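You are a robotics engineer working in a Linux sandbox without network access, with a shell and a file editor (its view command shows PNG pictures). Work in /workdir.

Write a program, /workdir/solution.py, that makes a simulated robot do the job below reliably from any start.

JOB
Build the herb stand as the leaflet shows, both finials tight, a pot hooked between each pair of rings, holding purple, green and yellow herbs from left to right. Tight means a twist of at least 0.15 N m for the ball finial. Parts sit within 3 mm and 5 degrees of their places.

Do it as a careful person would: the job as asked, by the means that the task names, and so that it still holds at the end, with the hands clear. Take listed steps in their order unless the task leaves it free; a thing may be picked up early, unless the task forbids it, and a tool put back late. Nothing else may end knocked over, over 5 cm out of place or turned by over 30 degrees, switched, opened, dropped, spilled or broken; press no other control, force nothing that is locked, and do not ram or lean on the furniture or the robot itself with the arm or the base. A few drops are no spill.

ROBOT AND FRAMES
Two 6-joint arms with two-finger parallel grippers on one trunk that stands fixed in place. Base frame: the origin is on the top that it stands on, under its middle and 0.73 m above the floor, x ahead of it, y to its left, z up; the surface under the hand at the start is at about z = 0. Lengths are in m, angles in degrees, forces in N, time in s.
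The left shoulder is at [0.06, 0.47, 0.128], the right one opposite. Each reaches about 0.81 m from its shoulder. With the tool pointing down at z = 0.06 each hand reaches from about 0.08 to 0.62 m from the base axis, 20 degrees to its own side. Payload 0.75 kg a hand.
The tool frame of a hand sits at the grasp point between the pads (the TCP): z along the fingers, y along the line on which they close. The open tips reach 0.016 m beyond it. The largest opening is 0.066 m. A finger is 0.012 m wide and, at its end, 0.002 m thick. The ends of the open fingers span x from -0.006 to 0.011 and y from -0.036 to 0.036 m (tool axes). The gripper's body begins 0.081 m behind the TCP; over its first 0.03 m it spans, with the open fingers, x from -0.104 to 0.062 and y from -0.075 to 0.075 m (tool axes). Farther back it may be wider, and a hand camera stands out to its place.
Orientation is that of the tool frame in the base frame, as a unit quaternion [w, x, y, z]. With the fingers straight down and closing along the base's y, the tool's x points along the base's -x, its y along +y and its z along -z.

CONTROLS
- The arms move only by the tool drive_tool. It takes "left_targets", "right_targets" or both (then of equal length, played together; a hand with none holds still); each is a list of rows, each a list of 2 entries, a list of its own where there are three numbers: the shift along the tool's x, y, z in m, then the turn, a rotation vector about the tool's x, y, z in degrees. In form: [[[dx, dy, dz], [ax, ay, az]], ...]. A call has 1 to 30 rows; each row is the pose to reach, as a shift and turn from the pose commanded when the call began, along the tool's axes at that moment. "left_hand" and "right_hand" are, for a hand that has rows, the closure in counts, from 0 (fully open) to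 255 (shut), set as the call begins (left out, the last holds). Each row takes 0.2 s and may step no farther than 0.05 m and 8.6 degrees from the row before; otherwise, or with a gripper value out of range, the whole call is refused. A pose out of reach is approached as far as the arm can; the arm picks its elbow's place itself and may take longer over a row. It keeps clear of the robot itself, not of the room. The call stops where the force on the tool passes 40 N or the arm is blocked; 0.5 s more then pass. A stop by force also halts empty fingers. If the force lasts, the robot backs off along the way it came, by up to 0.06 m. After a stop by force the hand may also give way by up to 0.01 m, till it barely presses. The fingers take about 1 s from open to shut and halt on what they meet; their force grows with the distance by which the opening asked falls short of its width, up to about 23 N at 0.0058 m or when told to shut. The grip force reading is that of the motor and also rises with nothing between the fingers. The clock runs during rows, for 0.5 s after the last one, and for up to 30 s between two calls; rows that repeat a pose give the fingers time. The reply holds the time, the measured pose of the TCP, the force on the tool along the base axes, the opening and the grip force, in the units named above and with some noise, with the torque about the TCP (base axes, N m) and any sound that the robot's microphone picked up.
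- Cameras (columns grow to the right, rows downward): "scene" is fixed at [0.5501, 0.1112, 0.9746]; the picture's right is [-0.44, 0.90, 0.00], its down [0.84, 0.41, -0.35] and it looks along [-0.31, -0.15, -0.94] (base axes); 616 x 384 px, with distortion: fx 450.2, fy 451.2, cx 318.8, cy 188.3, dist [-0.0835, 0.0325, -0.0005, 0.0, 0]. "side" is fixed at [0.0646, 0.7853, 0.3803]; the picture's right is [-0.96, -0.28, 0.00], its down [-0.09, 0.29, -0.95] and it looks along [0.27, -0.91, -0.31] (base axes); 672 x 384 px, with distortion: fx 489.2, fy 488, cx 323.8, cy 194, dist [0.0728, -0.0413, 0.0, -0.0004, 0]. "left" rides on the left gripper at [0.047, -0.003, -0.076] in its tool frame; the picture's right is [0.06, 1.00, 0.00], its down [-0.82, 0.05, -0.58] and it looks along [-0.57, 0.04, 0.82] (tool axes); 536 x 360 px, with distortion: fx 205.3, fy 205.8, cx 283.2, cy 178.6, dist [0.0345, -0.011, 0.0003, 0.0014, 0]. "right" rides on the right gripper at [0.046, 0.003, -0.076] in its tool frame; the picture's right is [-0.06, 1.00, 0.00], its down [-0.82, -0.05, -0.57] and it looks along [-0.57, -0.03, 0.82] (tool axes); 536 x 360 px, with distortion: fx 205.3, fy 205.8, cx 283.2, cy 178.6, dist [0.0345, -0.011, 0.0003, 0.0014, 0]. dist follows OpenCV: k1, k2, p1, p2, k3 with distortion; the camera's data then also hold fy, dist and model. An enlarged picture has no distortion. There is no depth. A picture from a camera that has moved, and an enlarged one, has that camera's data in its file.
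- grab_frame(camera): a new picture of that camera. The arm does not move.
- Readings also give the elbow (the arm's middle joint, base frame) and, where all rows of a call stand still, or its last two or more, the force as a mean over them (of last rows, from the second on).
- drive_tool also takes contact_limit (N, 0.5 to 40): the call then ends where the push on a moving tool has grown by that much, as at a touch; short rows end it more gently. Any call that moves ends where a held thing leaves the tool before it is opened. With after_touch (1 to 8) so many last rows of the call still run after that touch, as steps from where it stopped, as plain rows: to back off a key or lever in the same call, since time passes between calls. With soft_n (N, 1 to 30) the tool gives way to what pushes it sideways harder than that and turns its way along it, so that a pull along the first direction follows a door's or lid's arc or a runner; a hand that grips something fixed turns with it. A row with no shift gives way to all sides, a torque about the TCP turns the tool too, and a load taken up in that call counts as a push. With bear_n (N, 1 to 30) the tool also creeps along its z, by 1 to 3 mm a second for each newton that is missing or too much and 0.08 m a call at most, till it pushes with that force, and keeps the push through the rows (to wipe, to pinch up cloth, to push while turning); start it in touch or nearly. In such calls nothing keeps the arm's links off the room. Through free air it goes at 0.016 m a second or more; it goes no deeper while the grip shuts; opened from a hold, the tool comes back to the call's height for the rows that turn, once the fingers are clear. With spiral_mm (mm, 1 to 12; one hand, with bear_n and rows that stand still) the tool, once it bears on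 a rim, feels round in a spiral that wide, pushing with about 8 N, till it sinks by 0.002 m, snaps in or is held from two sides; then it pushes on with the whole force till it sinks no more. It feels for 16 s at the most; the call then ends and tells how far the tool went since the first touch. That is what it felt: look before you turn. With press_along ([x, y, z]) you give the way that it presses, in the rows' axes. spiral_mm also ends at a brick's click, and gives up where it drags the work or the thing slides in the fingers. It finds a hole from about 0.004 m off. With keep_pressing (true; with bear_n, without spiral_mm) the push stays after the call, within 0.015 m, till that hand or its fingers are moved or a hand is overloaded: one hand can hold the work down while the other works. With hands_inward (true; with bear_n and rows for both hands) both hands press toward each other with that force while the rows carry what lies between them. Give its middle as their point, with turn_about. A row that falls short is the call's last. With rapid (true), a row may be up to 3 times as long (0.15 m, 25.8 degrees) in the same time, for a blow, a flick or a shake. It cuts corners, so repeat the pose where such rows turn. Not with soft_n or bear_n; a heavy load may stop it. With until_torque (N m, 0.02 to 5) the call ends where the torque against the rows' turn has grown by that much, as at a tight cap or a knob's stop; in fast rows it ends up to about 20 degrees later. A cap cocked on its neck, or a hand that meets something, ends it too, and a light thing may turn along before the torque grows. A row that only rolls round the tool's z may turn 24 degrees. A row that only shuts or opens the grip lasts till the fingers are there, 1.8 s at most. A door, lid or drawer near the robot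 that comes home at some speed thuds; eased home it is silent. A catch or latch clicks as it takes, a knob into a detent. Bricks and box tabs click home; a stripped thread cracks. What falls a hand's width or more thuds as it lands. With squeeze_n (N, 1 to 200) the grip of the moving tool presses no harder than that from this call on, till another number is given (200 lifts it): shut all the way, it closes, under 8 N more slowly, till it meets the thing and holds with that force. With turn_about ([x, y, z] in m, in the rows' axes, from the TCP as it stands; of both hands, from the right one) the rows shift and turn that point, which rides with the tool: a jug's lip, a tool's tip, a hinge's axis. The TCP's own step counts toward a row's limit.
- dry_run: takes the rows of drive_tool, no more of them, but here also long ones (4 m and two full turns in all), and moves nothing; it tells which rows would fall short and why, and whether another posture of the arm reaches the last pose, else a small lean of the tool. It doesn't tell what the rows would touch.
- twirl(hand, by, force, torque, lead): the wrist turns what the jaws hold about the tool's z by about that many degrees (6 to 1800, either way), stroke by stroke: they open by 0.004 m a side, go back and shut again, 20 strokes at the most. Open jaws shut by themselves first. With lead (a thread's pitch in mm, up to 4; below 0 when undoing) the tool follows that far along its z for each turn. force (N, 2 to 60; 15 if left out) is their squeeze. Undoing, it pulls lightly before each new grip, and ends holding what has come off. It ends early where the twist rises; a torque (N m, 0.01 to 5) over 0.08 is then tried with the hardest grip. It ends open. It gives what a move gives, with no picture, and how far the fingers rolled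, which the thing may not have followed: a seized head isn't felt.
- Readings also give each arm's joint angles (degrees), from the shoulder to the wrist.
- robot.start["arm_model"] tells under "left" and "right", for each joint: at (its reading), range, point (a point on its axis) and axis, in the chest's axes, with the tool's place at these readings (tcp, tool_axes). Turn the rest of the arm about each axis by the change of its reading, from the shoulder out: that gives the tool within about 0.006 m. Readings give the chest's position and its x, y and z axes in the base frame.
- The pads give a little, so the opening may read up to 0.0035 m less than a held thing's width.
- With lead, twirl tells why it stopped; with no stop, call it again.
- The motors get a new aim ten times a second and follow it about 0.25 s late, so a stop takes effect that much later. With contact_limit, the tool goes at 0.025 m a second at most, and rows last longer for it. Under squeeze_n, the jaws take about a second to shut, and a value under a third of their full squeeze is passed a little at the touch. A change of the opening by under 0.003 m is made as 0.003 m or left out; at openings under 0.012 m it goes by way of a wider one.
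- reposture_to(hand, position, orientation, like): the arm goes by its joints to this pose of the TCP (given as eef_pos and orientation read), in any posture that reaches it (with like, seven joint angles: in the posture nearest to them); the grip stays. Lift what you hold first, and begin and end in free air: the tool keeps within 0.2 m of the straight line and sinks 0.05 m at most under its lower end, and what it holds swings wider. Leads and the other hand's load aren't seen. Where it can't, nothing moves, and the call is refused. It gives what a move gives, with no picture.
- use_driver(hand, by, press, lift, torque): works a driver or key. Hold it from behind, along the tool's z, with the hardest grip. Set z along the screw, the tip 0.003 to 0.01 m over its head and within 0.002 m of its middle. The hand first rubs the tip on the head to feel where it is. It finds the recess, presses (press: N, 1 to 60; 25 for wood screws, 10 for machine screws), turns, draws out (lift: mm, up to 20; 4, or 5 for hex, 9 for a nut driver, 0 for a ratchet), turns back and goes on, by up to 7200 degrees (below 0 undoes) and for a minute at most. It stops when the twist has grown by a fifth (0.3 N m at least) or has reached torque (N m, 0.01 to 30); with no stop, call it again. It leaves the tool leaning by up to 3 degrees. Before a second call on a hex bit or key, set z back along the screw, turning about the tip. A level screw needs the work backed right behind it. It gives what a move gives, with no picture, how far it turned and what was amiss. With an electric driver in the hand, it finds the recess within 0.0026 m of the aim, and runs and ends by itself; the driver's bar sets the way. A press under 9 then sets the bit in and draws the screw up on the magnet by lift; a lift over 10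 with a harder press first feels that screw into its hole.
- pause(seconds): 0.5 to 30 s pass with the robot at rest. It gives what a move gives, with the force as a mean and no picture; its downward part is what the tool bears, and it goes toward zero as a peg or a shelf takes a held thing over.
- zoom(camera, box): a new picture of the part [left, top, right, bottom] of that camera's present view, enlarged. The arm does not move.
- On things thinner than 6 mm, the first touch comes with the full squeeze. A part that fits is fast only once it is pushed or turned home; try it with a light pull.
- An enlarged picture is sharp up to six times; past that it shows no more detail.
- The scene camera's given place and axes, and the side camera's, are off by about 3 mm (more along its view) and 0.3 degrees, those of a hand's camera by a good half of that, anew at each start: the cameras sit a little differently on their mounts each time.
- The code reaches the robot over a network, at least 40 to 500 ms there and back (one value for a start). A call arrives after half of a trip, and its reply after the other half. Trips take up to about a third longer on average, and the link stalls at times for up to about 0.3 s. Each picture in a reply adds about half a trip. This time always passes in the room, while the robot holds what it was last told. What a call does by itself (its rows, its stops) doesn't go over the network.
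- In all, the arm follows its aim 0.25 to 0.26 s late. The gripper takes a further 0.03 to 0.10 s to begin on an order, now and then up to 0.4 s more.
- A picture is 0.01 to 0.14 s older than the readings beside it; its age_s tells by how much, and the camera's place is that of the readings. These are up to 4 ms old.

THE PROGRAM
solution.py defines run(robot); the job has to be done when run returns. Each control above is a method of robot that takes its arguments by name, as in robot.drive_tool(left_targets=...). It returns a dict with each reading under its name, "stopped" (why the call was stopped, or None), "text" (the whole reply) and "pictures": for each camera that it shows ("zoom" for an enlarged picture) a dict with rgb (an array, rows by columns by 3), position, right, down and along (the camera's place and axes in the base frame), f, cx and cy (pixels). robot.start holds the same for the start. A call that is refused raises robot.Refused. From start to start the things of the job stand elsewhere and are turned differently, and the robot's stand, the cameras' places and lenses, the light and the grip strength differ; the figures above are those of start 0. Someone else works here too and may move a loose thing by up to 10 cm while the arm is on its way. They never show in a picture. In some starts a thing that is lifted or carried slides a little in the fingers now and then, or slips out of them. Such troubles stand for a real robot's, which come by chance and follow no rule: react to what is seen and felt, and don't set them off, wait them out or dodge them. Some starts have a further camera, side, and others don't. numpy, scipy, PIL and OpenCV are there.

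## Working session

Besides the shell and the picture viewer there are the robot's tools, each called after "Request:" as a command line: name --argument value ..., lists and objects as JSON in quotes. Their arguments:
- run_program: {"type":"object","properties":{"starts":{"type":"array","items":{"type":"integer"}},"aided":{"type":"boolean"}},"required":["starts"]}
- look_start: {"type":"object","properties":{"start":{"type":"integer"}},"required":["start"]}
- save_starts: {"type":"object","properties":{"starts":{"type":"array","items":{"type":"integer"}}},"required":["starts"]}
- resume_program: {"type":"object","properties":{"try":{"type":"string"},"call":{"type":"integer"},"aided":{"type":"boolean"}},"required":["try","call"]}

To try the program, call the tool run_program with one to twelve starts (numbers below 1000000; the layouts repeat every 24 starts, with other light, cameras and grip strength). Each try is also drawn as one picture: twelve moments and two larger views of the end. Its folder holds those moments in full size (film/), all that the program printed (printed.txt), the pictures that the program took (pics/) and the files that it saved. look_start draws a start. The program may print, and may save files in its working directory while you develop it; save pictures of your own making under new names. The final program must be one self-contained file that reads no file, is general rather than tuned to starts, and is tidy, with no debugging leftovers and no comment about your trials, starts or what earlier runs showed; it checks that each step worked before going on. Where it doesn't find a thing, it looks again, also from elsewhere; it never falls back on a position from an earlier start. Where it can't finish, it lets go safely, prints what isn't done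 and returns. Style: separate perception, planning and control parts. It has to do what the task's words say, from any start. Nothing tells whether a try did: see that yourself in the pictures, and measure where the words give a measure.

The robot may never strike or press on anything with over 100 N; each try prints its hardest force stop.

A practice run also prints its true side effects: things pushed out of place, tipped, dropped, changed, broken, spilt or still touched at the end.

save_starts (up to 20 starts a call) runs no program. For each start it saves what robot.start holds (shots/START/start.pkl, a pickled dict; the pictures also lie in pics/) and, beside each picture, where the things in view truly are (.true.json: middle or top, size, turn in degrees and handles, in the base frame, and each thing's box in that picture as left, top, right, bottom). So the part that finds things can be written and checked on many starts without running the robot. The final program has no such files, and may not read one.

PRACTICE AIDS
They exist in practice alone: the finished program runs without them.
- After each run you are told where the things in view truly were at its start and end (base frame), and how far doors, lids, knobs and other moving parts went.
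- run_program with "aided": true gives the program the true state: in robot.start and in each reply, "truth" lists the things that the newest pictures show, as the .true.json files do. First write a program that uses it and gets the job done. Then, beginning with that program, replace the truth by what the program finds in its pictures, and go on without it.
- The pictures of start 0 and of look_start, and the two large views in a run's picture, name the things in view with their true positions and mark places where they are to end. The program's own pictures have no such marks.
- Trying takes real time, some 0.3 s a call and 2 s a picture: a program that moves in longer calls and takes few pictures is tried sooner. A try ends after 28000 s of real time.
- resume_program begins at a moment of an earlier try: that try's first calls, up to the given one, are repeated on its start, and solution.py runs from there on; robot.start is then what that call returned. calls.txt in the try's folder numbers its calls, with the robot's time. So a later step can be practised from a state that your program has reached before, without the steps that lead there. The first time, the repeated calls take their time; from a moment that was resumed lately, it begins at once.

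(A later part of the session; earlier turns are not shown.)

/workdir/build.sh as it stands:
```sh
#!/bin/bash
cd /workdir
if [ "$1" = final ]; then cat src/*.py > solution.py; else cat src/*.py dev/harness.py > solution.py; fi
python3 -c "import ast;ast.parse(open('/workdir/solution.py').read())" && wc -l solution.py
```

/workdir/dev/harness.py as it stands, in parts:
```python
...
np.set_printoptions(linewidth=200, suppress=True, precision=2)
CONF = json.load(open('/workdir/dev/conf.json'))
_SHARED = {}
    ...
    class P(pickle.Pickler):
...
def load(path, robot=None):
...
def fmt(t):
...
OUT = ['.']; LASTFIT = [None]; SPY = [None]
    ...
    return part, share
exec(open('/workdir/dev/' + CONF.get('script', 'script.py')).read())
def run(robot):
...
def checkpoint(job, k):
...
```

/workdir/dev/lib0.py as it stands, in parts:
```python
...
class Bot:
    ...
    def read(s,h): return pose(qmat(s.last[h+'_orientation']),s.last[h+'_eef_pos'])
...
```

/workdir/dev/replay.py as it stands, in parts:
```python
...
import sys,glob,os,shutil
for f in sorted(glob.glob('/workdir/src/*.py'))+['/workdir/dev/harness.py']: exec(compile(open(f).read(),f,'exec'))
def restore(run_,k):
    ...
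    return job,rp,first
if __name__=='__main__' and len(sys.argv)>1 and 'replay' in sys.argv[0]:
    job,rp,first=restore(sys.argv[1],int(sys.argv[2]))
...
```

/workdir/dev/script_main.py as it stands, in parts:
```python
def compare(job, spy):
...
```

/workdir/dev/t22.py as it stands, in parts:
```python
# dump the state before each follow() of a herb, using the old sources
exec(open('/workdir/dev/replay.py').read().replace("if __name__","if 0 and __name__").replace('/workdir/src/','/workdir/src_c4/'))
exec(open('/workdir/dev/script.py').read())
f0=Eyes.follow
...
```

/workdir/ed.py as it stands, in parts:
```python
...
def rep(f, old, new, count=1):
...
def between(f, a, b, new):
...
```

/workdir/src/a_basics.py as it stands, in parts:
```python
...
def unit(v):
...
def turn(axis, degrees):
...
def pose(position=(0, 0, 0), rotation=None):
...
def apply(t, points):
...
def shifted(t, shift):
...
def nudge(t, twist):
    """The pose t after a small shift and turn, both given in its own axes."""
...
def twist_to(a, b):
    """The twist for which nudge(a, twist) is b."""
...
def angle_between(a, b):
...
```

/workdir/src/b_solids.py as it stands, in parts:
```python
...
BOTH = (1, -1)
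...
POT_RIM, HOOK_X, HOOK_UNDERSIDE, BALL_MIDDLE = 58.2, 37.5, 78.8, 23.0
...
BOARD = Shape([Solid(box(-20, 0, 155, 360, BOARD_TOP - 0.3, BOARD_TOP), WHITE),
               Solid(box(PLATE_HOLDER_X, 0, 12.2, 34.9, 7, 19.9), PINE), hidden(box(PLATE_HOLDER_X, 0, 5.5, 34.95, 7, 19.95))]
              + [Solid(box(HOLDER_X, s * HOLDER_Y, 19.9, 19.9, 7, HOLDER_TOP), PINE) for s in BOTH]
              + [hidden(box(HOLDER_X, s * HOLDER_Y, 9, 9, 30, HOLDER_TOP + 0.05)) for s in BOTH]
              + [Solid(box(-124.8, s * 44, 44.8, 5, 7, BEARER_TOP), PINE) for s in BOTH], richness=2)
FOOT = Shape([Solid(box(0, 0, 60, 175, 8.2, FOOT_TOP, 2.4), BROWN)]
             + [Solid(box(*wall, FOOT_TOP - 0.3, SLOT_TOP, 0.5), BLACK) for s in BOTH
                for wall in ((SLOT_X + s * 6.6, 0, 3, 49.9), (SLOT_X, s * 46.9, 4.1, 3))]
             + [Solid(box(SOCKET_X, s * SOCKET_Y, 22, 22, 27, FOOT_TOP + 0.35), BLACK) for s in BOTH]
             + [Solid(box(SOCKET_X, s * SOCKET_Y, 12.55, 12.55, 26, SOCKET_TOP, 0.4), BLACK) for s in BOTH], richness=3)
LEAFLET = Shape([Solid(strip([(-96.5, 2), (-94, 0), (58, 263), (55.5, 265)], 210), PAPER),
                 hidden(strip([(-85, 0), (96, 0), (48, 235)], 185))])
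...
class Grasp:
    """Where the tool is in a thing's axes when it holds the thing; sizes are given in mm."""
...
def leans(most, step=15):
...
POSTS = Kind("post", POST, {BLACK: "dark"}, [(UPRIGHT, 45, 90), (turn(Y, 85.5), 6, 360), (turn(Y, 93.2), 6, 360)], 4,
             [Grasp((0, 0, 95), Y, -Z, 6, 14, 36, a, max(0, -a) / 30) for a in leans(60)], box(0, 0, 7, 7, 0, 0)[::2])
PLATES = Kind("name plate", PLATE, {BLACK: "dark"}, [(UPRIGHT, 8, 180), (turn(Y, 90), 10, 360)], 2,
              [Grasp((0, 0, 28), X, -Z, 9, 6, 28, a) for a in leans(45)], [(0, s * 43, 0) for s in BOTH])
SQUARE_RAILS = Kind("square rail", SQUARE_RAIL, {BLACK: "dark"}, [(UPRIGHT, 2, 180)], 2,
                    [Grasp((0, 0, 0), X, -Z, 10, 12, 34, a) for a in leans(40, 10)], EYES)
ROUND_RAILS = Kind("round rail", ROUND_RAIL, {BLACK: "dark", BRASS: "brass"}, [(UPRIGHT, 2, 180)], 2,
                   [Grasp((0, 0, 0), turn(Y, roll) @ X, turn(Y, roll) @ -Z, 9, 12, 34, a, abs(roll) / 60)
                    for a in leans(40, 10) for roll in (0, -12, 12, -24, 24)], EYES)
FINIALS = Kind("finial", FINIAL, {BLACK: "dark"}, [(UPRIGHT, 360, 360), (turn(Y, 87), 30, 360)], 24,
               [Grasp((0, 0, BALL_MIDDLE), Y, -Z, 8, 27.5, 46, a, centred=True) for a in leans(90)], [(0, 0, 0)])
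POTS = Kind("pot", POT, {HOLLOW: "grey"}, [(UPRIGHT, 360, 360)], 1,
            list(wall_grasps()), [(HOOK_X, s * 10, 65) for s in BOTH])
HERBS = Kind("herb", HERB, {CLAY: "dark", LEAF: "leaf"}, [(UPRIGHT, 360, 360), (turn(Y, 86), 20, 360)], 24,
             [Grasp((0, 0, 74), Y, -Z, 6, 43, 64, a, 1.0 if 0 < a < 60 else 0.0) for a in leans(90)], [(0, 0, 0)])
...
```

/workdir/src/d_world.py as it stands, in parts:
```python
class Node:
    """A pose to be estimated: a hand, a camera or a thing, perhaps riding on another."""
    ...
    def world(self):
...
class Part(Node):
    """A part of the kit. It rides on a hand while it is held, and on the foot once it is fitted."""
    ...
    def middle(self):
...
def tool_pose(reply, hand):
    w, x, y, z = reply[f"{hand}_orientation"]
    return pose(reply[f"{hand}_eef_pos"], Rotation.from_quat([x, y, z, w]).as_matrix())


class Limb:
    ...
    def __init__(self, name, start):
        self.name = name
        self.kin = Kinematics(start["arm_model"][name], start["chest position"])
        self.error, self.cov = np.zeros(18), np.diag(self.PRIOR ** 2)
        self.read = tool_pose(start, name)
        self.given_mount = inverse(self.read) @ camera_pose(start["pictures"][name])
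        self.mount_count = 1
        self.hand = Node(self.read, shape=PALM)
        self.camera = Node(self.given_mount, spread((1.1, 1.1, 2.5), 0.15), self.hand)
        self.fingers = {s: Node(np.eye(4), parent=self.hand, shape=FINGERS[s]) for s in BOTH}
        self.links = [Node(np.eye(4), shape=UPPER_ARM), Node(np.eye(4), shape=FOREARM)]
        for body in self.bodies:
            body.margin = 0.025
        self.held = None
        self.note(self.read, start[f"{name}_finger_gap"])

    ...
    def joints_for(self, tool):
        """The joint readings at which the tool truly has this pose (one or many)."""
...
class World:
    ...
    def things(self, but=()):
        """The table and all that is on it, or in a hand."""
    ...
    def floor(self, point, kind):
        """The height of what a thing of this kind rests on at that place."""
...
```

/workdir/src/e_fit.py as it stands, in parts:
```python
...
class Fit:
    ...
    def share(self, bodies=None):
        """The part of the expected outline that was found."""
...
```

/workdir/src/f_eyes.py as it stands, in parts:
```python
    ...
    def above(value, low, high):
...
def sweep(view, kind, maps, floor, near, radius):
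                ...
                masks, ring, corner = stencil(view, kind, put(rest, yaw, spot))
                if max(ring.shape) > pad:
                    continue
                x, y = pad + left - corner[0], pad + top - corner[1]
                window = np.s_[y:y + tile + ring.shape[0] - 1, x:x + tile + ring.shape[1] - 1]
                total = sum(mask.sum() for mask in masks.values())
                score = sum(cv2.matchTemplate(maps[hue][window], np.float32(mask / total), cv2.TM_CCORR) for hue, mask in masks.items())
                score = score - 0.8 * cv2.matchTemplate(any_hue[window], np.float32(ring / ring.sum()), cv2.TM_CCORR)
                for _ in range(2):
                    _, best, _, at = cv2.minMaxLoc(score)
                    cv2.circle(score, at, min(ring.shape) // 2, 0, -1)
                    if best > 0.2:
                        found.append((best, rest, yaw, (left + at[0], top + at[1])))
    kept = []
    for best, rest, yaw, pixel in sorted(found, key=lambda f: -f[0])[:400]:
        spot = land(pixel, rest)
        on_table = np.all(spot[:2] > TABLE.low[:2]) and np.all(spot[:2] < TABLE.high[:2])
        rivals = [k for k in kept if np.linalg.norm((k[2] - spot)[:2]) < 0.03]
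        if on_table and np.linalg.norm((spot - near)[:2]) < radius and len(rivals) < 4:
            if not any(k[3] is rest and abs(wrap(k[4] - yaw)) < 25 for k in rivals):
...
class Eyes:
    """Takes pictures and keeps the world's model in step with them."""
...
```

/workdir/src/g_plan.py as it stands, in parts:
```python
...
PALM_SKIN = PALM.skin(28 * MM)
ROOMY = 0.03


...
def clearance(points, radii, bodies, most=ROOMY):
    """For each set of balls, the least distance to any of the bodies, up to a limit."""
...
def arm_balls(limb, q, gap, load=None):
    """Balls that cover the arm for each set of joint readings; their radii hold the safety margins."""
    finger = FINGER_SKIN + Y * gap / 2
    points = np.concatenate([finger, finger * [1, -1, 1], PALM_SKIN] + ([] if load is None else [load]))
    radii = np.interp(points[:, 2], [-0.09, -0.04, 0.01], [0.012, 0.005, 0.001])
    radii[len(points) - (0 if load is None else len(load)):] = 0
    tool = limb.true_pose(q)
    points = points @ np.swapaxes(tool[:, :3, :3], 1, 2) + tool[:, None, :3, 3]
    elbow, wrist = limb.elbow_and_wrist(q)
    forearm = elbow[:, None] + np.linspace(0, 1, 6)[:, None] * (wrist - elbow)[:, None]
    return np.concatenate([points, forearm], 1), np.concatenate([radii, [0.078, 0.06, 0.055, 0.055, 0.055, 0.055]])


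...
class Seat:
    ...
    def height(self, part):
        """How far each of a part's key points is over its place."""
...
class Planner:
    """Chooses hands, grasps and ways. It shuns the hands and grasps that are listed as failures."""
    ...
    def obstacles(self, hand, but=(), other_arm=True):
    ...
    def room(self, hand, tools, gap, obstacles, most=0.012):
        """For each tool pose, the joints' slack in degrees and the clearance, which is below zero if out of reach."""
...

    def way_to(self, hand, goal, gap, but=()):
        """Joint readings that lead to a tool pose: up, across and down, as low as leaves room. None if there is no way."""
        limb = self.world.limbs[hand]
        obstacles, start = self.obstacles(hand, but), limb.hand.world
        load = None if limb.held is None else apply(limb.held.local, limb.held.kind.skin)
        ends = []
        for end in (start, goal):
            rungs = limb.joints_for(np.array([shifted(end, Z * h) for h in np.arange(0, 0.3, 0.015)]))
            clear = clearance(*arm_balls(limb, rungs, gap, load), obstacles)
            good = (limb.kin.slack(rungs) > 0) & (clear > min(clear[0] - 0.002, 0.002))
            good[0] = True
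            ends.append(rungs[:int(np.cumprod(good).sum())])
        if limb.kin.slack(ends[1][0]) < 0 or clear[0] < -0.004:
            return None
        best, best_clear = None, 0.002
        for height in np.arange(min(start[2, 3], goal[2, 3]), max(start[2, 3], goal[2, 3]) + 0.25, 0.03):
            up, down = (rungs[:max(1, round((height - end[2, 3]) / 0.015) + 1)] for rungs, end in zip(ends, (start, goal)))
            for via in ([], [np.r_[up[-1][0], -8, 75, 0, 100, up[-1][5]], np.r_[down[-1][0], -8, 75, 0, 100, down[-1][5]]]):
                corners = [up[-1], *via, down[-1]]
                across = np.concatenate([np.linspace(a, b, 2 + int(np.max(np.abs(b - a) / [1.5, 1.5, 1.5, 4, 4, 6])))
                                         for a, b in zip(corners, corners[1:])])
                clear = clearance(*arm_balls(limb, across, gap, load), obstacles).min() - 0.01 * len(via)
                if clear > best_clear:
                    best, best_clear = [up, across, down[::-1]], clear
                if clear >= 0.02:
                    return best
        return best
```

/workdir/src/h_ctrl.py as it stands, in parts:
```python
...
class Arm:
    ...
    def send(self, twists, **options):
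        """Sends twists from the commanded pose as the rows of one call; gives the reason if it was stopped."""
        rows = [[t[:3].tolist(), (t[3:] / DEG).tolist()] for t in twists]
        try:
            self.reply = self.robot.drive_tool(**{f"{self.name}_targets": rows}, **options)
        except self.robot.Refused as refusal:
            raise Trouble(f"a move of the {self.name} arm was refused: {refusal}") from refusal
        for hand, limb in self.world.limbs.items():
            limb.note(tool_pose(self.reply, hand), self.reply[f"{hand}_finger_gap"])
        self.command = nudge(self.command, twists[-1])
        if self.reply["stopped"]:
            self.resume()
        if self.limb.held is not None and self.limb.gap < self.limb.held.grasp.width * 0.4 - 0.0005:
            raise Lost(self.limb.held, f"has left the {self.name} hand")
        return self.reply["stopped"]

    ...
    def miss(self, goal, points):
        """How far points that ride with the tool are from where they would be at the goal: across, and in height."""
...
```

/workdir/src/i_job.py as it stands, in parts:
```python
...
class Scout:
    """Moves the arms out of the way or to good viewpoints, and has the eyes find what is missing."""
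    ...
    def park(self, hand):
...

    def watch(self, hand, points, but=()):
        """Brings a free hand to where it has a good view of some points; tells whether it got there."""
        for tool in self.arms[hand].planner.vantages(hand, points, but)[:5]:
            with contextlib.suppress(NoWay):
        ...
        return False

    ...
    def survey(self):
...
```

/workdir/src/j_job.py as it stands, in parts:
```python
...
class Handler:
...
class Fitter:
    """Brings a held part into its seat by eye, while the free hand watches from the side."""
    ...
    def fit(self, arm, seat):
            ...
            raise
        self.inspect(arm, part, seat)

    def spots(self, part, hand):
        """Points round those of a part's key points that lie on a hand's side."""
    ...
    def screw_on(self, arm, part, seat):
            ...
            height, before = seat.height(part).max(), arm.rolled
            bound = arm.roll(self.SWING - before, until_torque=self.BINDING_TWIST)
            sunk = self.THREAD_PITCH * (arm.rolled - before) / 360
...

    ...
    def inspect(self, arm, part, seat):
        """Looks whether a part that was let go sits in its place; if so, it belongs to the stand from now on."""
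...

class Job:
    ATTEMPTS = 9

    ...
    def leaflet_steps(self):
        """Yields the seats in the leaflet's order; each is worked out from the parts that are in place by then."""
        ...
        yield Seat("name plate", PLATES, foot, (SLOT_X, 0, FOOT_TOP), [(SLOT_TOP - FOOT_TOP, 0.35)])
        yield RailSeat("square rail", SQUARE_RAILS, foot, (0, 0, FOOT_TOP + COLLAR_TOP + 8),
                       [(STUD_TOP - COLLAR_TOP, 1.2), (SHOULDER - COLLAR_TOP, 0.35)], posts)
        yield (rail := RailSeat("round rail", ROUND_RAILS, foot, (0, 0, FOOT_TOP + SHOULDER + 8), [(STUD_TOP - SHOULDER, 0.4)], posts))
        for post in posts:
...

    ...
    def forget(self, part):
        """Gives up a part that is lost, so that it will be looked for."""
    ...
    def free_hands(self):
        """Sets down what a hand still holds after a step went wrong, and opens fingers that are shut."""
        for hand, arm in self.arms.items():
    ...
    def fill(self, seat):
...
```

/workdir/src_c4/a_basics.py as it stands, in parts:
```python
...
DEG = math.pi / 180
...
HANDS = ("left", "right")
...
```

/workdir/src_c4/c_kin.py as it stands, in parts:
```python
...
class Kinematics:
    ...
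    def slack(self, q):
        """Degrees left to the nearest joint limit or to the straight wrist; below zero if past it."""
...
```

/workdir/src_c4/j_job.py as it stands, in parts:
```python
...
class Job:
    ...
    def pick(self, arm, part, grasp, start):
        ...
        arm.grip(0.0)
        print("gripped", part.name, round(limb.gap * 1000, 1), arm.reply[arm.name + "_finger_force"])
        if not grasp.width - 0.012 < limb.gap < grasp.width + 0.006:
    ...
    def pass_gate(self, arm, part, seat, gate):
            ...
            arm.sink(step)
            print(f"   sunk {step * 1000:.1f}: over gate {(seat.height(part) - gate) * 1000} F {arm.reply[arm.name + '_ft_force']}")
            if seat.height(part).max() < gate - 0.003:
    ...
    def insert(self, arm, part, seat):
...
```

```bash
cd /workdir; cat >> src/j_job.py <<'E'

    def build(self):
        self.scout.survey()
        for seat in self.leaflet_steps():
            self.seats.append(seat)
            self.fill(seat)

    def stand_back(self):
        """Sets down whatever is held, and takes the hands clear of the stand."""
        for _ in range(3):
            try:
                self.free_hands()
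            except Lost as loss:
                self.forget(loss.part)
            except Trouble as trouble:
                print(trouble)
        for hand in HANDS:
            with contextlib.suppress(Trouble):
                self.scout.park(hand)

    def undone(self):
        return STEPS[sum(seat.part is not None for seat in self.seats):]


def run(robot):
    job = Job(robot)
    try:
        job.build()
    except Trouble as trouble:
        print(f"Stopped: {trouble}.")
    finally:
        job.stand_back()
        print(f"Not done: {', '.join(job.undone())}." if job.undone() else "The herb stand is built.")
E
cat > /tmp/e4.py <<'E'
import sys; sys.path.insert(0,'/workdir')
from ed import *
rep('j', "class Job:\n", '''STEPS = ("left post", "right post", "name plate", "square rail", "round rail", "left finial", "right finial",
         "left pot", "middle pot", "right pot", "purple herb", "green herb", "yellow herb")


class Job:
''')
rep('j', "Sets down what a hand still holds after a step went wrong, and opens fingers that are shut.", "Sets down what a hand still holds after a step went wrong.")
H='/workdir/dev/harness.py'
rep(H, "exec(open('/workdir/dev/' + CONF.get", '''def _wrap(cls, name, after=None, before=None):
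    f = getattr(cls, name)
    def g(self, *a, **k):
        if before: before(self, *a, **k)
        r = f(self, *a, **k)
        if after: after(self, r, *a, **k)
        return r
    setattr(cls, name, g)
def _gi(part, grasp): return f'g{part.kind.grasps.index(grasp)}/tilt{angle_between(-(part.world @ grasp.tool)[:3, 2], Z):.0f}'
_wrap(Arm, 'settle', before=lambda s, goal, pts, *a, **k: setattr(s, '_m', (s.miss(goal, pts), SPY[0].n)),
      after=lambda s, r, goal, pts, *a, **k: print('   settle %.1f/%.1f -> %.2f/%.1f in %d' % (*np.array(s._m[0]) * 1000, *np.array(s.miss(goal, pts)) * 1000, SPY[0].n - s._m[1])))
_wrap(Arm, 'sink', before=lambda s, *a, **k: setattr(s, '_z', s.pose[2, 3]), after=lambda s, r, d, *a, **k: print('   sink %.1f went %.1f F' % (d * 1000, (s._z - s.pose[2, 3]) * 1000), s.reply[s.name + '_ft_force']))
_wrap(Arm, 'grip', after=lambda s, r, gap, **k: gap or print(f'   gripped {s.limb.gap * 1000:.1f}', s.reply[s.name + '_finger_force']))
_wrap(Fitter, 'pass_gate', after=lambda s, r, arm, part, seat, gate: print('   gate', r, (seat.height(part) - gate) * 1000))
_wrap(Fitter, 'centre_over', after=lambda s, r, arm, part, *a: print(f'   finial z {part.world[2, 3] * 1000 - 174:.1f}'))
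_wrap(Fitter, 'tighten', after=lambda s, r, arm, g: print('   TIGHT', r, [round(e[3][arm.name + '_torque'][2], 2) for e in getattr(SPY[0], 'log', [])[-9:] if e[1] == 'drive_tool']))
_wrap(Seat, 'holds', after=lambda s, r, part: print('   SEATED', r, twist_to(s.above(0), part.world) * [1e3, 1e3, 1e3, 57, 57, 57]))
_wrap(Planner, 'route', after=lambda s, r, part, start, goal: print(f'ROUTE {part.name} at {np.round(part.middle * 1000)} tilt {angle_between(part.world[:3, 2], Z):.0f}:', r and (r[0], part.kind.grasps.index(r[1]), 'direct' if r[2] is goal else f'via {np.round(r[2].at[:3, 3] * 1000)} tilt {angle_between(r[2].at[:3, 2], Z):.0f}')))
_wrap(Scout, 'watch', after=lambda s, r, hand, pts, *a: print('   watcher', r, np.round((s.world.limbs[hand].camera.world[:3, 3] - pts.mean(0)) * 1000)))
_wrap(Eyes, 'presence', after=lambda s, r, cam, part: (r is None or r < 0.7) and print(f'   [{SPY[0].n}] presence {part.name} {r}'))
_wrap(Eyes, 'follow_foot', after=lambda s, r, cam: print(f'   [{SPY[0].n}] foot', fmt(s.world.foot.local), 'scene says', fmt(LASTFIT[0].end[0]), '%.2f' % LASTFIT[0].share([s.world.foot])))
exec(open('/workdir/dev/' + CONF.get''')
E
python3 /tmp/e4.py
cat > dev/script.py <<'E'
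def script(job, spy, first):
    last = CONF.get('last', 99)
    try:
        if first == 0:
            checkpoint(job, 0); job.scout.survey(); compare(job, spy)
        for k, seat in enumerate(job.leaflet_steps(), 1):
            if k < first: seat.part = job.seats[k - 1].part; continue
            job.seats = job.seats[:k - 1]
            checkpoint(job, k)
            if k > last: return
            print(f'=== step {k} {seat.name} at call {spy.n} t {spy.t}')
            job.seats.append(seat); job.fill(seat)
        checkpoint(job, k + 1)
    except Trouble as t:
        print('STOPPED', t)
    job.stand_back(); print('UNDONE', job.undone())
E
cat > dev/smoke.py <<'E'
"""smoke.py START [seed]: blind dry run of planning and code paths on a layout built from the truth; ideal arm, stub eyes"""
exec(open('/workdir/dev/replay.py').read().replace("if __name__","if 0 and __name__"))
exec(open('/workdir/dev/script.py').read()); OUT[0]='/tmp'
class Ideal(Spy):
    def __init__(s,start): s.start,s.n,s.t,s.truth,s.Refused,s.log=start,0,0,None,KeyError,[]; s.gap={h:.066 for h in HANDS}; s.width=None; s.T=0; s.strokes=0
    def drive_tool(s,**k):
        s.n+=1; P={}; r={'stopped':None,'text':''}
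        for h,a in s.job.arms.items():
            if h+'_targets' in k:
                d,t=k[h+'_targets'][-1]; P[h]=nudge(a.command,np.r_[d,np.array(t)*DEG]); s.t+=.2*len(k[h+'_targets'])+.5
                if h+'_hand' in k: s.gap[h]=s.width if k[h+'_hand']==255 else .066*(1-k[h+'_hand']/255); s.T=0
                if t==[0,0,3] or np.allclose(t,[0,0,3]): s.T+=.06
                if 'until_torque' in k:
                    s.strokes+=1
                    if s.strokes%8==0: r['stopped']='torque'
            p=P.get(h,a.limb.read); x,y,z,w=Rotation.from_matrix(p[:3,:3]).as_quat()
            r.update({h+'_eef_pos':p[:3,3],h+'_orientation':[w,x,y,z],h+'_finger_gap':s.gap[h],h+'_finger_force':0,h+'_ft_force':[0,0,0],h+'_torque':[0,0,s.T]})
        return r
def build(n,seed=None):
    st=pickle.load(open(f'/workdir/shots/{n}/start.pkl','rb')); rb=Ideal(st); SPY[0]=rb; job=rb.job=Job(rb); w=job.world
    T=json.load(open(f'/workdir/shots/{n}/pics/000_scene.true.json')); T=T if isinstance(T,list) else T['things']
    f=[t for t in T if 'foot' in t['name']][0]; w.board=Node(pose(np.array(f['centre'])*[1,1,0]),shape=BOARD); w.foot=Node(np.eye(4),None,w.board,FOOT)
    l=[t for t in T if t['name']=='leaflet']; w.leaflet=Node(pose(np.array(l[0]['centre'])*[1,1,0],turn(Z,l[0]['yaw']+90)),shape=LEAFLET) if l else None
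    rng=np.random.default_rng(seed)
    for key,kind in (('post',POSTS),('plate',PLATES),('square rail',SQUARE_RAILS),('round rail',ROUND_RAILS),('finial',FINIALS),('pot',POTS),('bunch',HERBS)):
        for t in T:
            if key in t['name']:
                R=turn(Z,t['yaw']+90 if seed is None or kind not in (POTS,FINIALS,HERBS) else rng.uniform(0,360))@(kind.rests[1][:3,:3] if t['tilt']>45 else np.eye(3))
                p=Part(kind,pose(np.array(t['centre'])-R@kind.shape.middle,R)); p.colour=t['name'].split()[0] if kind is HERBS else None
                c=p.middle; p.local[2,3]+=w.floor(c,kind)-apply(p.local,kind.shape.points)[:,2].min() if kind in (HERBS,FINIALS,POTS) else 0
                w.parts.append(p)
    if seed is not None:
        for p in w.parts:
            if p.kind in (POTS,FINIALS,HERBS):
                home=p.local
                for _ in range(30):
                    p.local=shifted(home,np.r_[rng.uniform(-.07,.07,2),0]); sk=apply(p.local,p.kind.skin); p.local[2,3]+=w.floor(p.middle,p.kind)-sk[:,2].min(); sk=apply(p.local,p.kind.skin)
                    if clearance(sk[None],0.,[b for b in w.things([p,w.table,w.board])])[0]>.02 and clearance(sk[None]+Z*.004,0.,[w.board])[0]>.002 and w.floor(p.middle,p.kind)<.01 and abs(p.middle[1])<.5: break
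                else: p.local=home
    for a in job.arms.values(): a.FRICTION=np.full(6,1e-6)
    return job,rb
Eyes.look=lambda s,h,f=(),c=(),**k: list(f)
Eyes.follow_foot=lambda s,c: None
Eyes.presence=lambda s,c,p: 1.0
Scout.search=lambda s: None
_p0=Handler.pick
def _pick(s,arm,part,grasp,start): SPY[0].width=grasp.width-.001; return _p0(s,arm,part,grasp,start)
Handler.pick=_pick
def smoke(n,seed=None):
    job,rb=build(n,seed); so=sys.stdout; sys.stdout=io.StringIO(); t=time.time()
    try: script(job,rb,1)
    except Exception: traceback.print_exc(file=sys.stdout)
    txt=sys.stdout.getvalue(); sys.stdout=so
    keep=[l[:150] for l in txt.split('\n') if l and (not l.startswith(('   ','===')) or 'watcher False' in l or 'File' in l) and not (l.endswith("'direct')") and not os.environ.get('V')) and l!='UNDONE ()']
    print(f'--- {n} {seed} cpu {time.time()-t:.0f} t {rb.t:.0f}', *keep, sep='\n', flush=True)
if 'smoke' in sys.argv[0]:
    for a in sys.argv[1:]: smoke(*map(int,a.split(':')))
E
echo '{}' > dev/conf.json; ./build.sh; export OMP_NUM_THREADS=1; (timeout 550 python3 dev/smoke.py 0 1 2 3 4 5 > /tmp/s1.txt 2>&1 & timeout 550 python3 dev/smoke.py 6 7 8 9 10 11 > /tmp/s2.txt 2>&1; wait); cat /tmp/s1.txt /tmp/s2.txt
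```

```text
2249 solution.py
--- 0 None cpu 47 t 808
ROUTE finial at [316. 257.  22.] tilt 87: ('left', 1, 'via [208. 117.  21.] tilt 87')
ROUTE finial at [190. 117.  22.] tilt 87: ('left', 3, 'via [190. 117.   8.] tilt 0')
pot: the left arm has no clear way
--- 1 None cpu 39 t 764
pot: the left arm has no clear way
--- 2 None cpu 44 t 790
ROUTE finial at [380. 203.  22.] tilt 87: ('left', 1, 'via [253.  80.  21.] tilt 87')
ROUTE finial at [240.  67.  22.] tilt 87: ('left', 3, 'via [240. -33.   8.] tilt 0')
pot: the left arm has no clear way
--- 3 None cpu 12 t 337
ROUTE finial at [ 298. -275.   22.] tilt 87: None
finial: no grasp brings a finial to its place
ROUTE finial at [ 298. -275.   22.] tilt 87: None
finial: no grasp brings a finial to its place
ROUTE finial at [ 298. -275.   22.] tilt 87: None
finial: no grasp brings a finial to its place
ROUTE finial at [ 298. -275.   22.] tilt 87: None
finial: no grasp brings a finial to its place
ROUTE finial at [ 298. -275.   22.] tilt 87: None
finial: no grasp brings a finial to its place
ROUTE finial at [ 298. -275.   22.] tilt 87: None
finial: no grasp brings a finial to its place
ROUTE finial at [ 298. -275.   22.] tilt 87: None
finial: no grasp brings a finial to its place
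ROUTE finial at [ 298. -275.   22.] tilt 87: None
finial: no grasp brings a finial to its place
ROUTE finial at [ 298. -275.   22.] tilt 87: None
finial: no grasp brings a finial to its place
STOPPED the finial could not be fitted
UNDONE ('right finial', 'left pot', 'middle pot', 'right pot', 'purple herb', 'green herb', 'yellow herb')
--- 4 None cpu 13 t 342
ROUTE finial at [ 302. -207.   22.] tilt 87: None
finial: no grasp brings a finial to its place
ROUTE finial at [ 302. -207.   22.] tilt 87: None
finial: no grasp brings a finial to its place
ROUTE finial at [ 302. -207.   22.] tilt 87: None
finial: no grasp brings a finial to its place
ROUTE finial at [ 302. -207.   22.] tilt 87: None
finial: no grasp brings a finial to its place
ROUTE finial at [ 302. -207.   22.] tilt 87: None
finial: no grasp brings a finial to its place
ROUTE finial at [ 302. -207.   22.] tilt 87: None
finial: no grasp brings a finial to its place
ROUTE finial at [ 302. -207.   22.] tilt 87: None
finial: no grasp brings a finial to its place
ROUTE finial at [ 302. -207.   22.] tilt 87: None
finial: no grasp brings a finial to its place
ROUTE finial at [ 302. -207.   22.] tilt 87: None
finial: no grasp brings a finial to its place
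STOPPED the finial could not be fitted
UNDONE ('right finial', 'left pot', 'middle pot', 'right pot', 'purple herb', 'green herb', 'yellow herb')
--- 5 None cpu 30 t 710
--- 6 None cpu 32 t 619
purple herb: the left arm has no clear way
purple herb: the left arm has no clear way
purple herb: the left arm has no clear way
purple herb: the left arm has no clear way
purple herb: the left arm has no clear way
purple herb: the left arm has no clear way
purple herb: the left arm has no clear way
purple herb: the left arm has no clear way
purple herb: the left arm has no clear way
STOPPED the purple herb could not be fitted
UNDONE ('purple herb', 'green herb', 'yellow herb')
--- 7 None cpu 36 t 752
pot: the left arm has no clear way
--- 8 None cpu 43 t 764
pot: the left arm has no clear way
ROUTE yellow herb at [ 462. -425.   23.] tilt 86: ('right', 0, 'via [ 240. -335.   27.] tilt 86')
--- 9 None cpu 59 t 834
ROUTE finial at [ 253. -220.   22.] tilt 87: ('right', 0, 'via [ 140. -101.   21.] tilt 87')
ROUTE finial at [140. -83.  22.] tilt 87: ('right', 2, 'via [140. -83.   8.] tilt 0')
pot: the left arm has no clear way
purple herb: the right arm has no clear way
--- 10 None cpu 33 t 715
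--- 11 None cpu 15 t 376
ROUTE finial at [273. 250.  22.] tilt 87: None
ROUTE finial at [ 260. -208.   26.] tilt 0: ('right', 7, 'via [140.  17.   8.] tilt 0')
ROUTE finial at [273. 250.  22.] tilt 87: None
ROUTE finial at [273. 250.  22.] tilt 87: None
finial: no grasp brings a finial to its place
ROUTE finial at [273. 250.  22.] tilt 87: None
finial: no grasp brings a finial to its place
ROUTE finial at [273. 250.  22.] tilt 87: None
finial: no grasp brings a finial to its place
ROUTE finial at [273. 250.  22.] tilt 87: None
finial: no grasp brings a finial to its place
ROUTE finial at [273. 250.  22.] tilt 87: None
finial: no grasp brings a finial to its place
ROUTE finial at [273. 250.  22.] tilt 87: None
finial: no grasp brings a finial to its place
ROUTE finial at [273. 250.  22.] tilt 87: None
finial: no grasp brings a finial to its place
ROUTE finial at [273. 250.  22.] tilt 87: None
finial: no grasp brings a finial to its place
ROUTE finial at [273. 250.  22.] tilt 87: None
finial: no grasp brings a finial to its place
STOPPED the finial could not be fitted
UNDONE ('right finial', 'left pot', 'middle pot', 'right pot', 'purple herb', 'green herb', 'yellow herb')
```

```bash
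cd /workdir; cat > dev/t24.py <<'E'
exec(open('/workdir/dev/smoke.py').read().replace("if 'smoke' in","if 0 and 'smoke' in"))
w0=Planner.way_to
def w1(self,hand,goal,gap,but=()):
    r=w0(self,hand,goal,gap,but)
    if r is None:
        limb=self.world.limbs[hand]; obs=self.obstacles(hand,but); load=None if limb.held is None else apply(limb.held.local,limb.held.kind.skin)
        print('NOWAY',hand,[f.name for f in traceback.extract_stack()[-5:-1]],'from',fmt(limb.hand.world),'to',fmt(goal),'gap',gap)
        for end in (limb.hand.world,goal):
            rungs=limb.joints_for(np.array([shifted(end,Z*h) for h in np.arange(0,.15,.015)]))
            print('q',rungs[0],'\nslack',limb.kin.slack(rungs),'\nclear',clearance(*arm_balls(limb,rungs,gap,load),obs)*1000)
            print('by',[(getattr(o,'name',None) or [k for k,v in globals().items() if v is o.shape],round(1000*clearance(*arm_balls(limb,rungs[:3],gap,load),[o]).min(),1)) for o in obs if clearance(*arm_balls(limb,rungs[:3],gap,load),[o]).min()<.012])
        raise RuntimeError
    return r
Planner.way_to=w1
for a in sys.argv[1:]: smoke(*map(int,a.split(':')))
E
export OMP_NUM_THREADS=1; (python3 dev/t24.py 1 > /tmp/s1.txt 2>&1 & python3 dev/t24.py 6 > /tmp/s2.txt 2>&1; wait); cat /tmp/s1.txt /tmp/s2.txt | grep -v File
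```

```text
--- 1 None cpu 23 t 570
NOWAY left ['fill', 'advance', 'fit', 'travel'] from [181.7 304.7  90.8] r[  75.4 -135.    27.7] to [ 216.7 -103.3  176.9] r[  75.4 -135.    27.7] gap
q [ 24.12 -26.97 149.08  35.55  60.61  63.89] 
slack [28.92 30.88 32.96 35.16 37.46 39.87 42.38 44.59 41.99 39.46] 
clear [  5.95   1.65  -1.97  -4.96  -7.38  -9.29 -10.74 -11.78 -12.44 -12.76]
by [(['WALLS'], np.float64(-2.0))]
q [ 68.2   33.37  56.03  21.28  68.21 122.56] 
slack [ 34.81  31.69  28.13  24.02  19.13  12.97   3.99 -10.   -10.   -10.  ] 
clear [14.16 11.96 11.55 14.12 19.61 30.   30.   30.   30.   30.  ]
by [('round rail', np.float64(11.5))]
Traceback (most recent call last):
RuntimeError
--- 6 None cpu 24 t 611
NOWAY left ['advance', 'review', 'park', 'travel'] from [216.6 -90.3 198.7] r[109.7 106.7 -23.3] to [340. 450. 300.] r[  0. 180.   0.] gap 0.066
q [ 73.28  24.99  65.83   3.83  58.86 -19.42] 
slack [ 43.86  41.67  38.43  34.83  30.76  26.08  20.54  13.53   2.86 -10.  ] 
clear [  5.77   4.26  -3.28 -12.7  -18.4  -24.3  -24.3  -24.3  -23.92 -19.09]
by [(['PALM'], np.float64(-3.3)), ([], np.float64(4.3))]
q [  4.07 -13.5   90.82  -0.   102.68   4.07] 
slack [23.32 20.39 17.41 14.36 11.22  7.96  4.53  0.86 -3.15 -7.72] 
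clear [30. 30. 30. 30. 30. 30. 30. 30. 30. 30.]
by []
Traceback (most recent call last):
RuntimeError
```

```bash
cd /workdir; cat > /tmp/e5.py <<'E'
import sys; sys.path.insert(0,'/workdir')
from ed import *
rep('b', "[Grasp((0, 0, BALL_MIDDLE), Y, -Z, 8, 27.5, 46, a, centred=True) for a in leans(90)], [(0, 0, 0)])",
 "[Grasp((0, 0, BALL_MIDDLE), Y, -Z, 8, 27.5, 44, a, centred=True) for a in leans(90)]\n               + [Grasp((0, 0, 18.5), s * Z, X, 9, 37, 54, cost=0.5) for s in BOTH], [(0, 0, 0)])")
between('g', "    def way_to(self", None, '''    def ladder(self, limb, end, clear_of):
        """Joint readings that rise from a tool pose as far as there is room: straight up, or aslant where that gets higher."""
        outward, best = unit((end[:3, 3] - limb.kin.shoulder) * [1, 1, 0]), []
        heights = np.arange(0, 0.3, RUNG)
        for slant in (0 * outward, -0.6 * outward, 0.8 * outward, np.cross(Z, outward), np.cross(outward, Z)):
            rungs = limb.joints_for(np.array([shifted(end, (Z + slant) * h) for h in heights]))
            clear = clear_of(rungs)
            least = np.minimum(clear[0] - 0.002 + 0.1 * heights, 0.01) if slant.any() else min(clear[0] - 0.002, 0.002)
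            count = 1 + int(np.cumprod(((limb.kin.slack(rungs) > 0) & (clear > least))[1:]).sum())
            if not len(best) or count > len(best) + 2:
                best = rungs[:count]
            if end[2, 3] + RUNG * len(best) > 0.27:
                break
        return best

    def way_to(self, hand, goal, gap, but=()):
        """Joint readings that lead to a tool pose: up, across and down, as low as leaves room. None if there is no way."""
        limb = self.world.limbs[hand]
        obstacles, start = self.obstacles(hand, but), limb.hand.world
        load = None if limb.held is None else apply(limb.held.local, limb.held.kind.skin)

        def clear_of(q):
            return clearance(*arm_balls(limb, q, gap, load), obstacles)

        ends = [self.ladder(limb, end, clear_of) for end in (start, goal)]
        if limb.kin.slack(ends[1][0]) < 0 or clear_of(ends[1][:1])[0] < -0.004:
            return None
        best, best_clear = None, 0.002
        for height in np.arange(min(start[2, 3], goal[2, 3]), max(start[2, 3], goal[2, 3]) + 0.25, 2 * RUNG):
            up, down = (rungs[:max(1, round((height - end[2, 3]) / RUNG) + 1)] for rungs, end in zip(ends, (start, goal)))
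            for via in ([], [np.r_[up[-1][0], -8, 75, 0, 100, up[-1][5]], np.r_[down[-1][0], -8, 75, 0, 100, down[-1][5]]]):
                corners = [up[-1], *via, down[-1]]
                across = np.concatenate([np.linspace(a, b, 2 + int(np.max(np.abs(b - a) / [1.5, 1.5, 1.5, 4, 4, 6])))
                                         for a, b in zip(corners, corners[1:])])
                clear = clear_of(across).min()
                clear = min(clear, 0.01 + clear / 4) if via else clear
                if clear > best_clear:
                    best, best_clear = [up, across, down[::-1]], clear
                if clear >= 0.02:
                    return best
        return best
''')
rep('g', "ROOMY = 0.03\n", "ROOMY, RUNG = 0.03, 0.015\n")
rep('g', "[0.012, 0.005, 0.001]", "[0.010, 0.005, 0.001]")
rep('i', '''    def watch(self''', '''    def park_both(self):
        """Parks the hands; one may have to wait till the other is out of its way."""
        with contextlib.suppress(NoWay):
            self.park("left")
        self.park("right")
        self.park("left")

    def watch(self''')
rep('i', '''        for hand in HANDS:
            self.park(hand)
        yield from''', '''        self.park_both()
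        yield from''')
rep('i', '''        for hand in HANDS:
            self.park(hand)
        self.eyes.follow_foot''', '''        self.park_both()
        self.eyes.follow_foot''')
rep('j', '''        for hand in HANDS:
            with contextlib.suppress(Trouble):
                self.scout.park(hand)
''', '''        for _ in range(2):
            with contextlib.suppress(Trouble):
                self.scout.park_both()
''')
rep('j', '''        self.inspect(arm, part, seat)
''', '''        self.inspect(arm, part, seat)
        self.scout.park(other)
''')
E
python3 /tmp/e5.py; sed -i 's/^    keep=\[l\[:150\] for l in txt.split(.\\n.)/    keep=[l[:150] for l in dict.fromkeys(txt.split("\\n"))/' dev/smoke.py; ./build.sh; export OMP_NUM_THREADS=1; (timeout 570 python3 dev/smoke.py 0 1 2 3 4 5 > /tmp/s1.txt 2>&1 & timeout 570 python3 dev/smoke.py 6 7 8 9 10 11 > /tmp/s2.txt 2>&1; wait); cat /tmp/s1.txt /tmp/s2.txt
```

```text
2270 solution.py
--- 0 None cpu 43 t 784
ROUTE finial at [316. 257.  22.] tilt 87: ('left', 1, 'via [203. 130.  21.] tilt 87')
ROUTE finial at [190. 117.  22.] tilt 87: ('right', 9, 'via [190. -83.   8.] tilt 0')
--- 1 None cpu 30 t 724
--- 2 None cpu 39 t 758
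ROUTE finial at [380. 203.  22.] tilt 87: ('left', 0, 'via [253.  80.  21.] tilt 87')
ROUTE finial at [240.  67.  22.] tilt 87: ('left', 3, 'via [240. -33.   8.] tilt 0')
--- 3 None cpu 40 t 788
ROUTE finial at [ 298. -275.   22.] tilt 87: ('right', 13, 'via [ 203. -146.   21.] tilt 87')
ROUTE finial at [ 190. -133.   22.] tilt 87: ('left', 9, 'via [190.  67.   8.] tilt 0')
--- 4 None cpu 44 t 760
ROUTE finial at [ 302. -207.   22.] tilt 87: ('right', 14, 'via [ 190. -201.   21.] tilt 87')
ROUTE finial at [ 190. -183.   22.] tilt 87: ('right', 3, 'via [190. -83.   8.] tilt 0')
--- 5 None cpu 30 t 706
--- 6 None cpu 46 t 781
ROUTE yellow herb at [ 221. -487.   23.] tilt 86: ('right', 12, 'via [ 212. -283.   27.] tilt 86')
--- 7 None cpu 28 t 723
--- 8 None cpu 35 t 727
ROUTE yellow herb at [ 462. -425.   23.] tilt 86: ('right', 0, 'via [ 240. -335.   27.] tilt 86')
--- 9 None cpu 44 t 784
ROUTE finial at [ 253. -220.   22.] tilt 87: ('right', 0, 'via [ 140. -101.   21.] tilt 87')
ROUTE finial at [140. -83.  22.] tilt 87: ('right', 2, 'via [140. -83.   8.] tilt 0')
--- 10 None cpu 30 t 718
--- 11 None cpu 60 t 837
ROUTE finial at [273. 250.  22.] tilt 87: ('left', 13, 'via [153. -70.  21.] tilt 87')
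ROUTE finial at [140. -83.  22.] tilt 87: ('right', 3, 'via [140. -83.   8.] tilt 0')
ROUTE purple herb at [ 254. -430.   23.] tilt 86: ('right', 11, 'via [177. -46.  27.] tilt 86')
```

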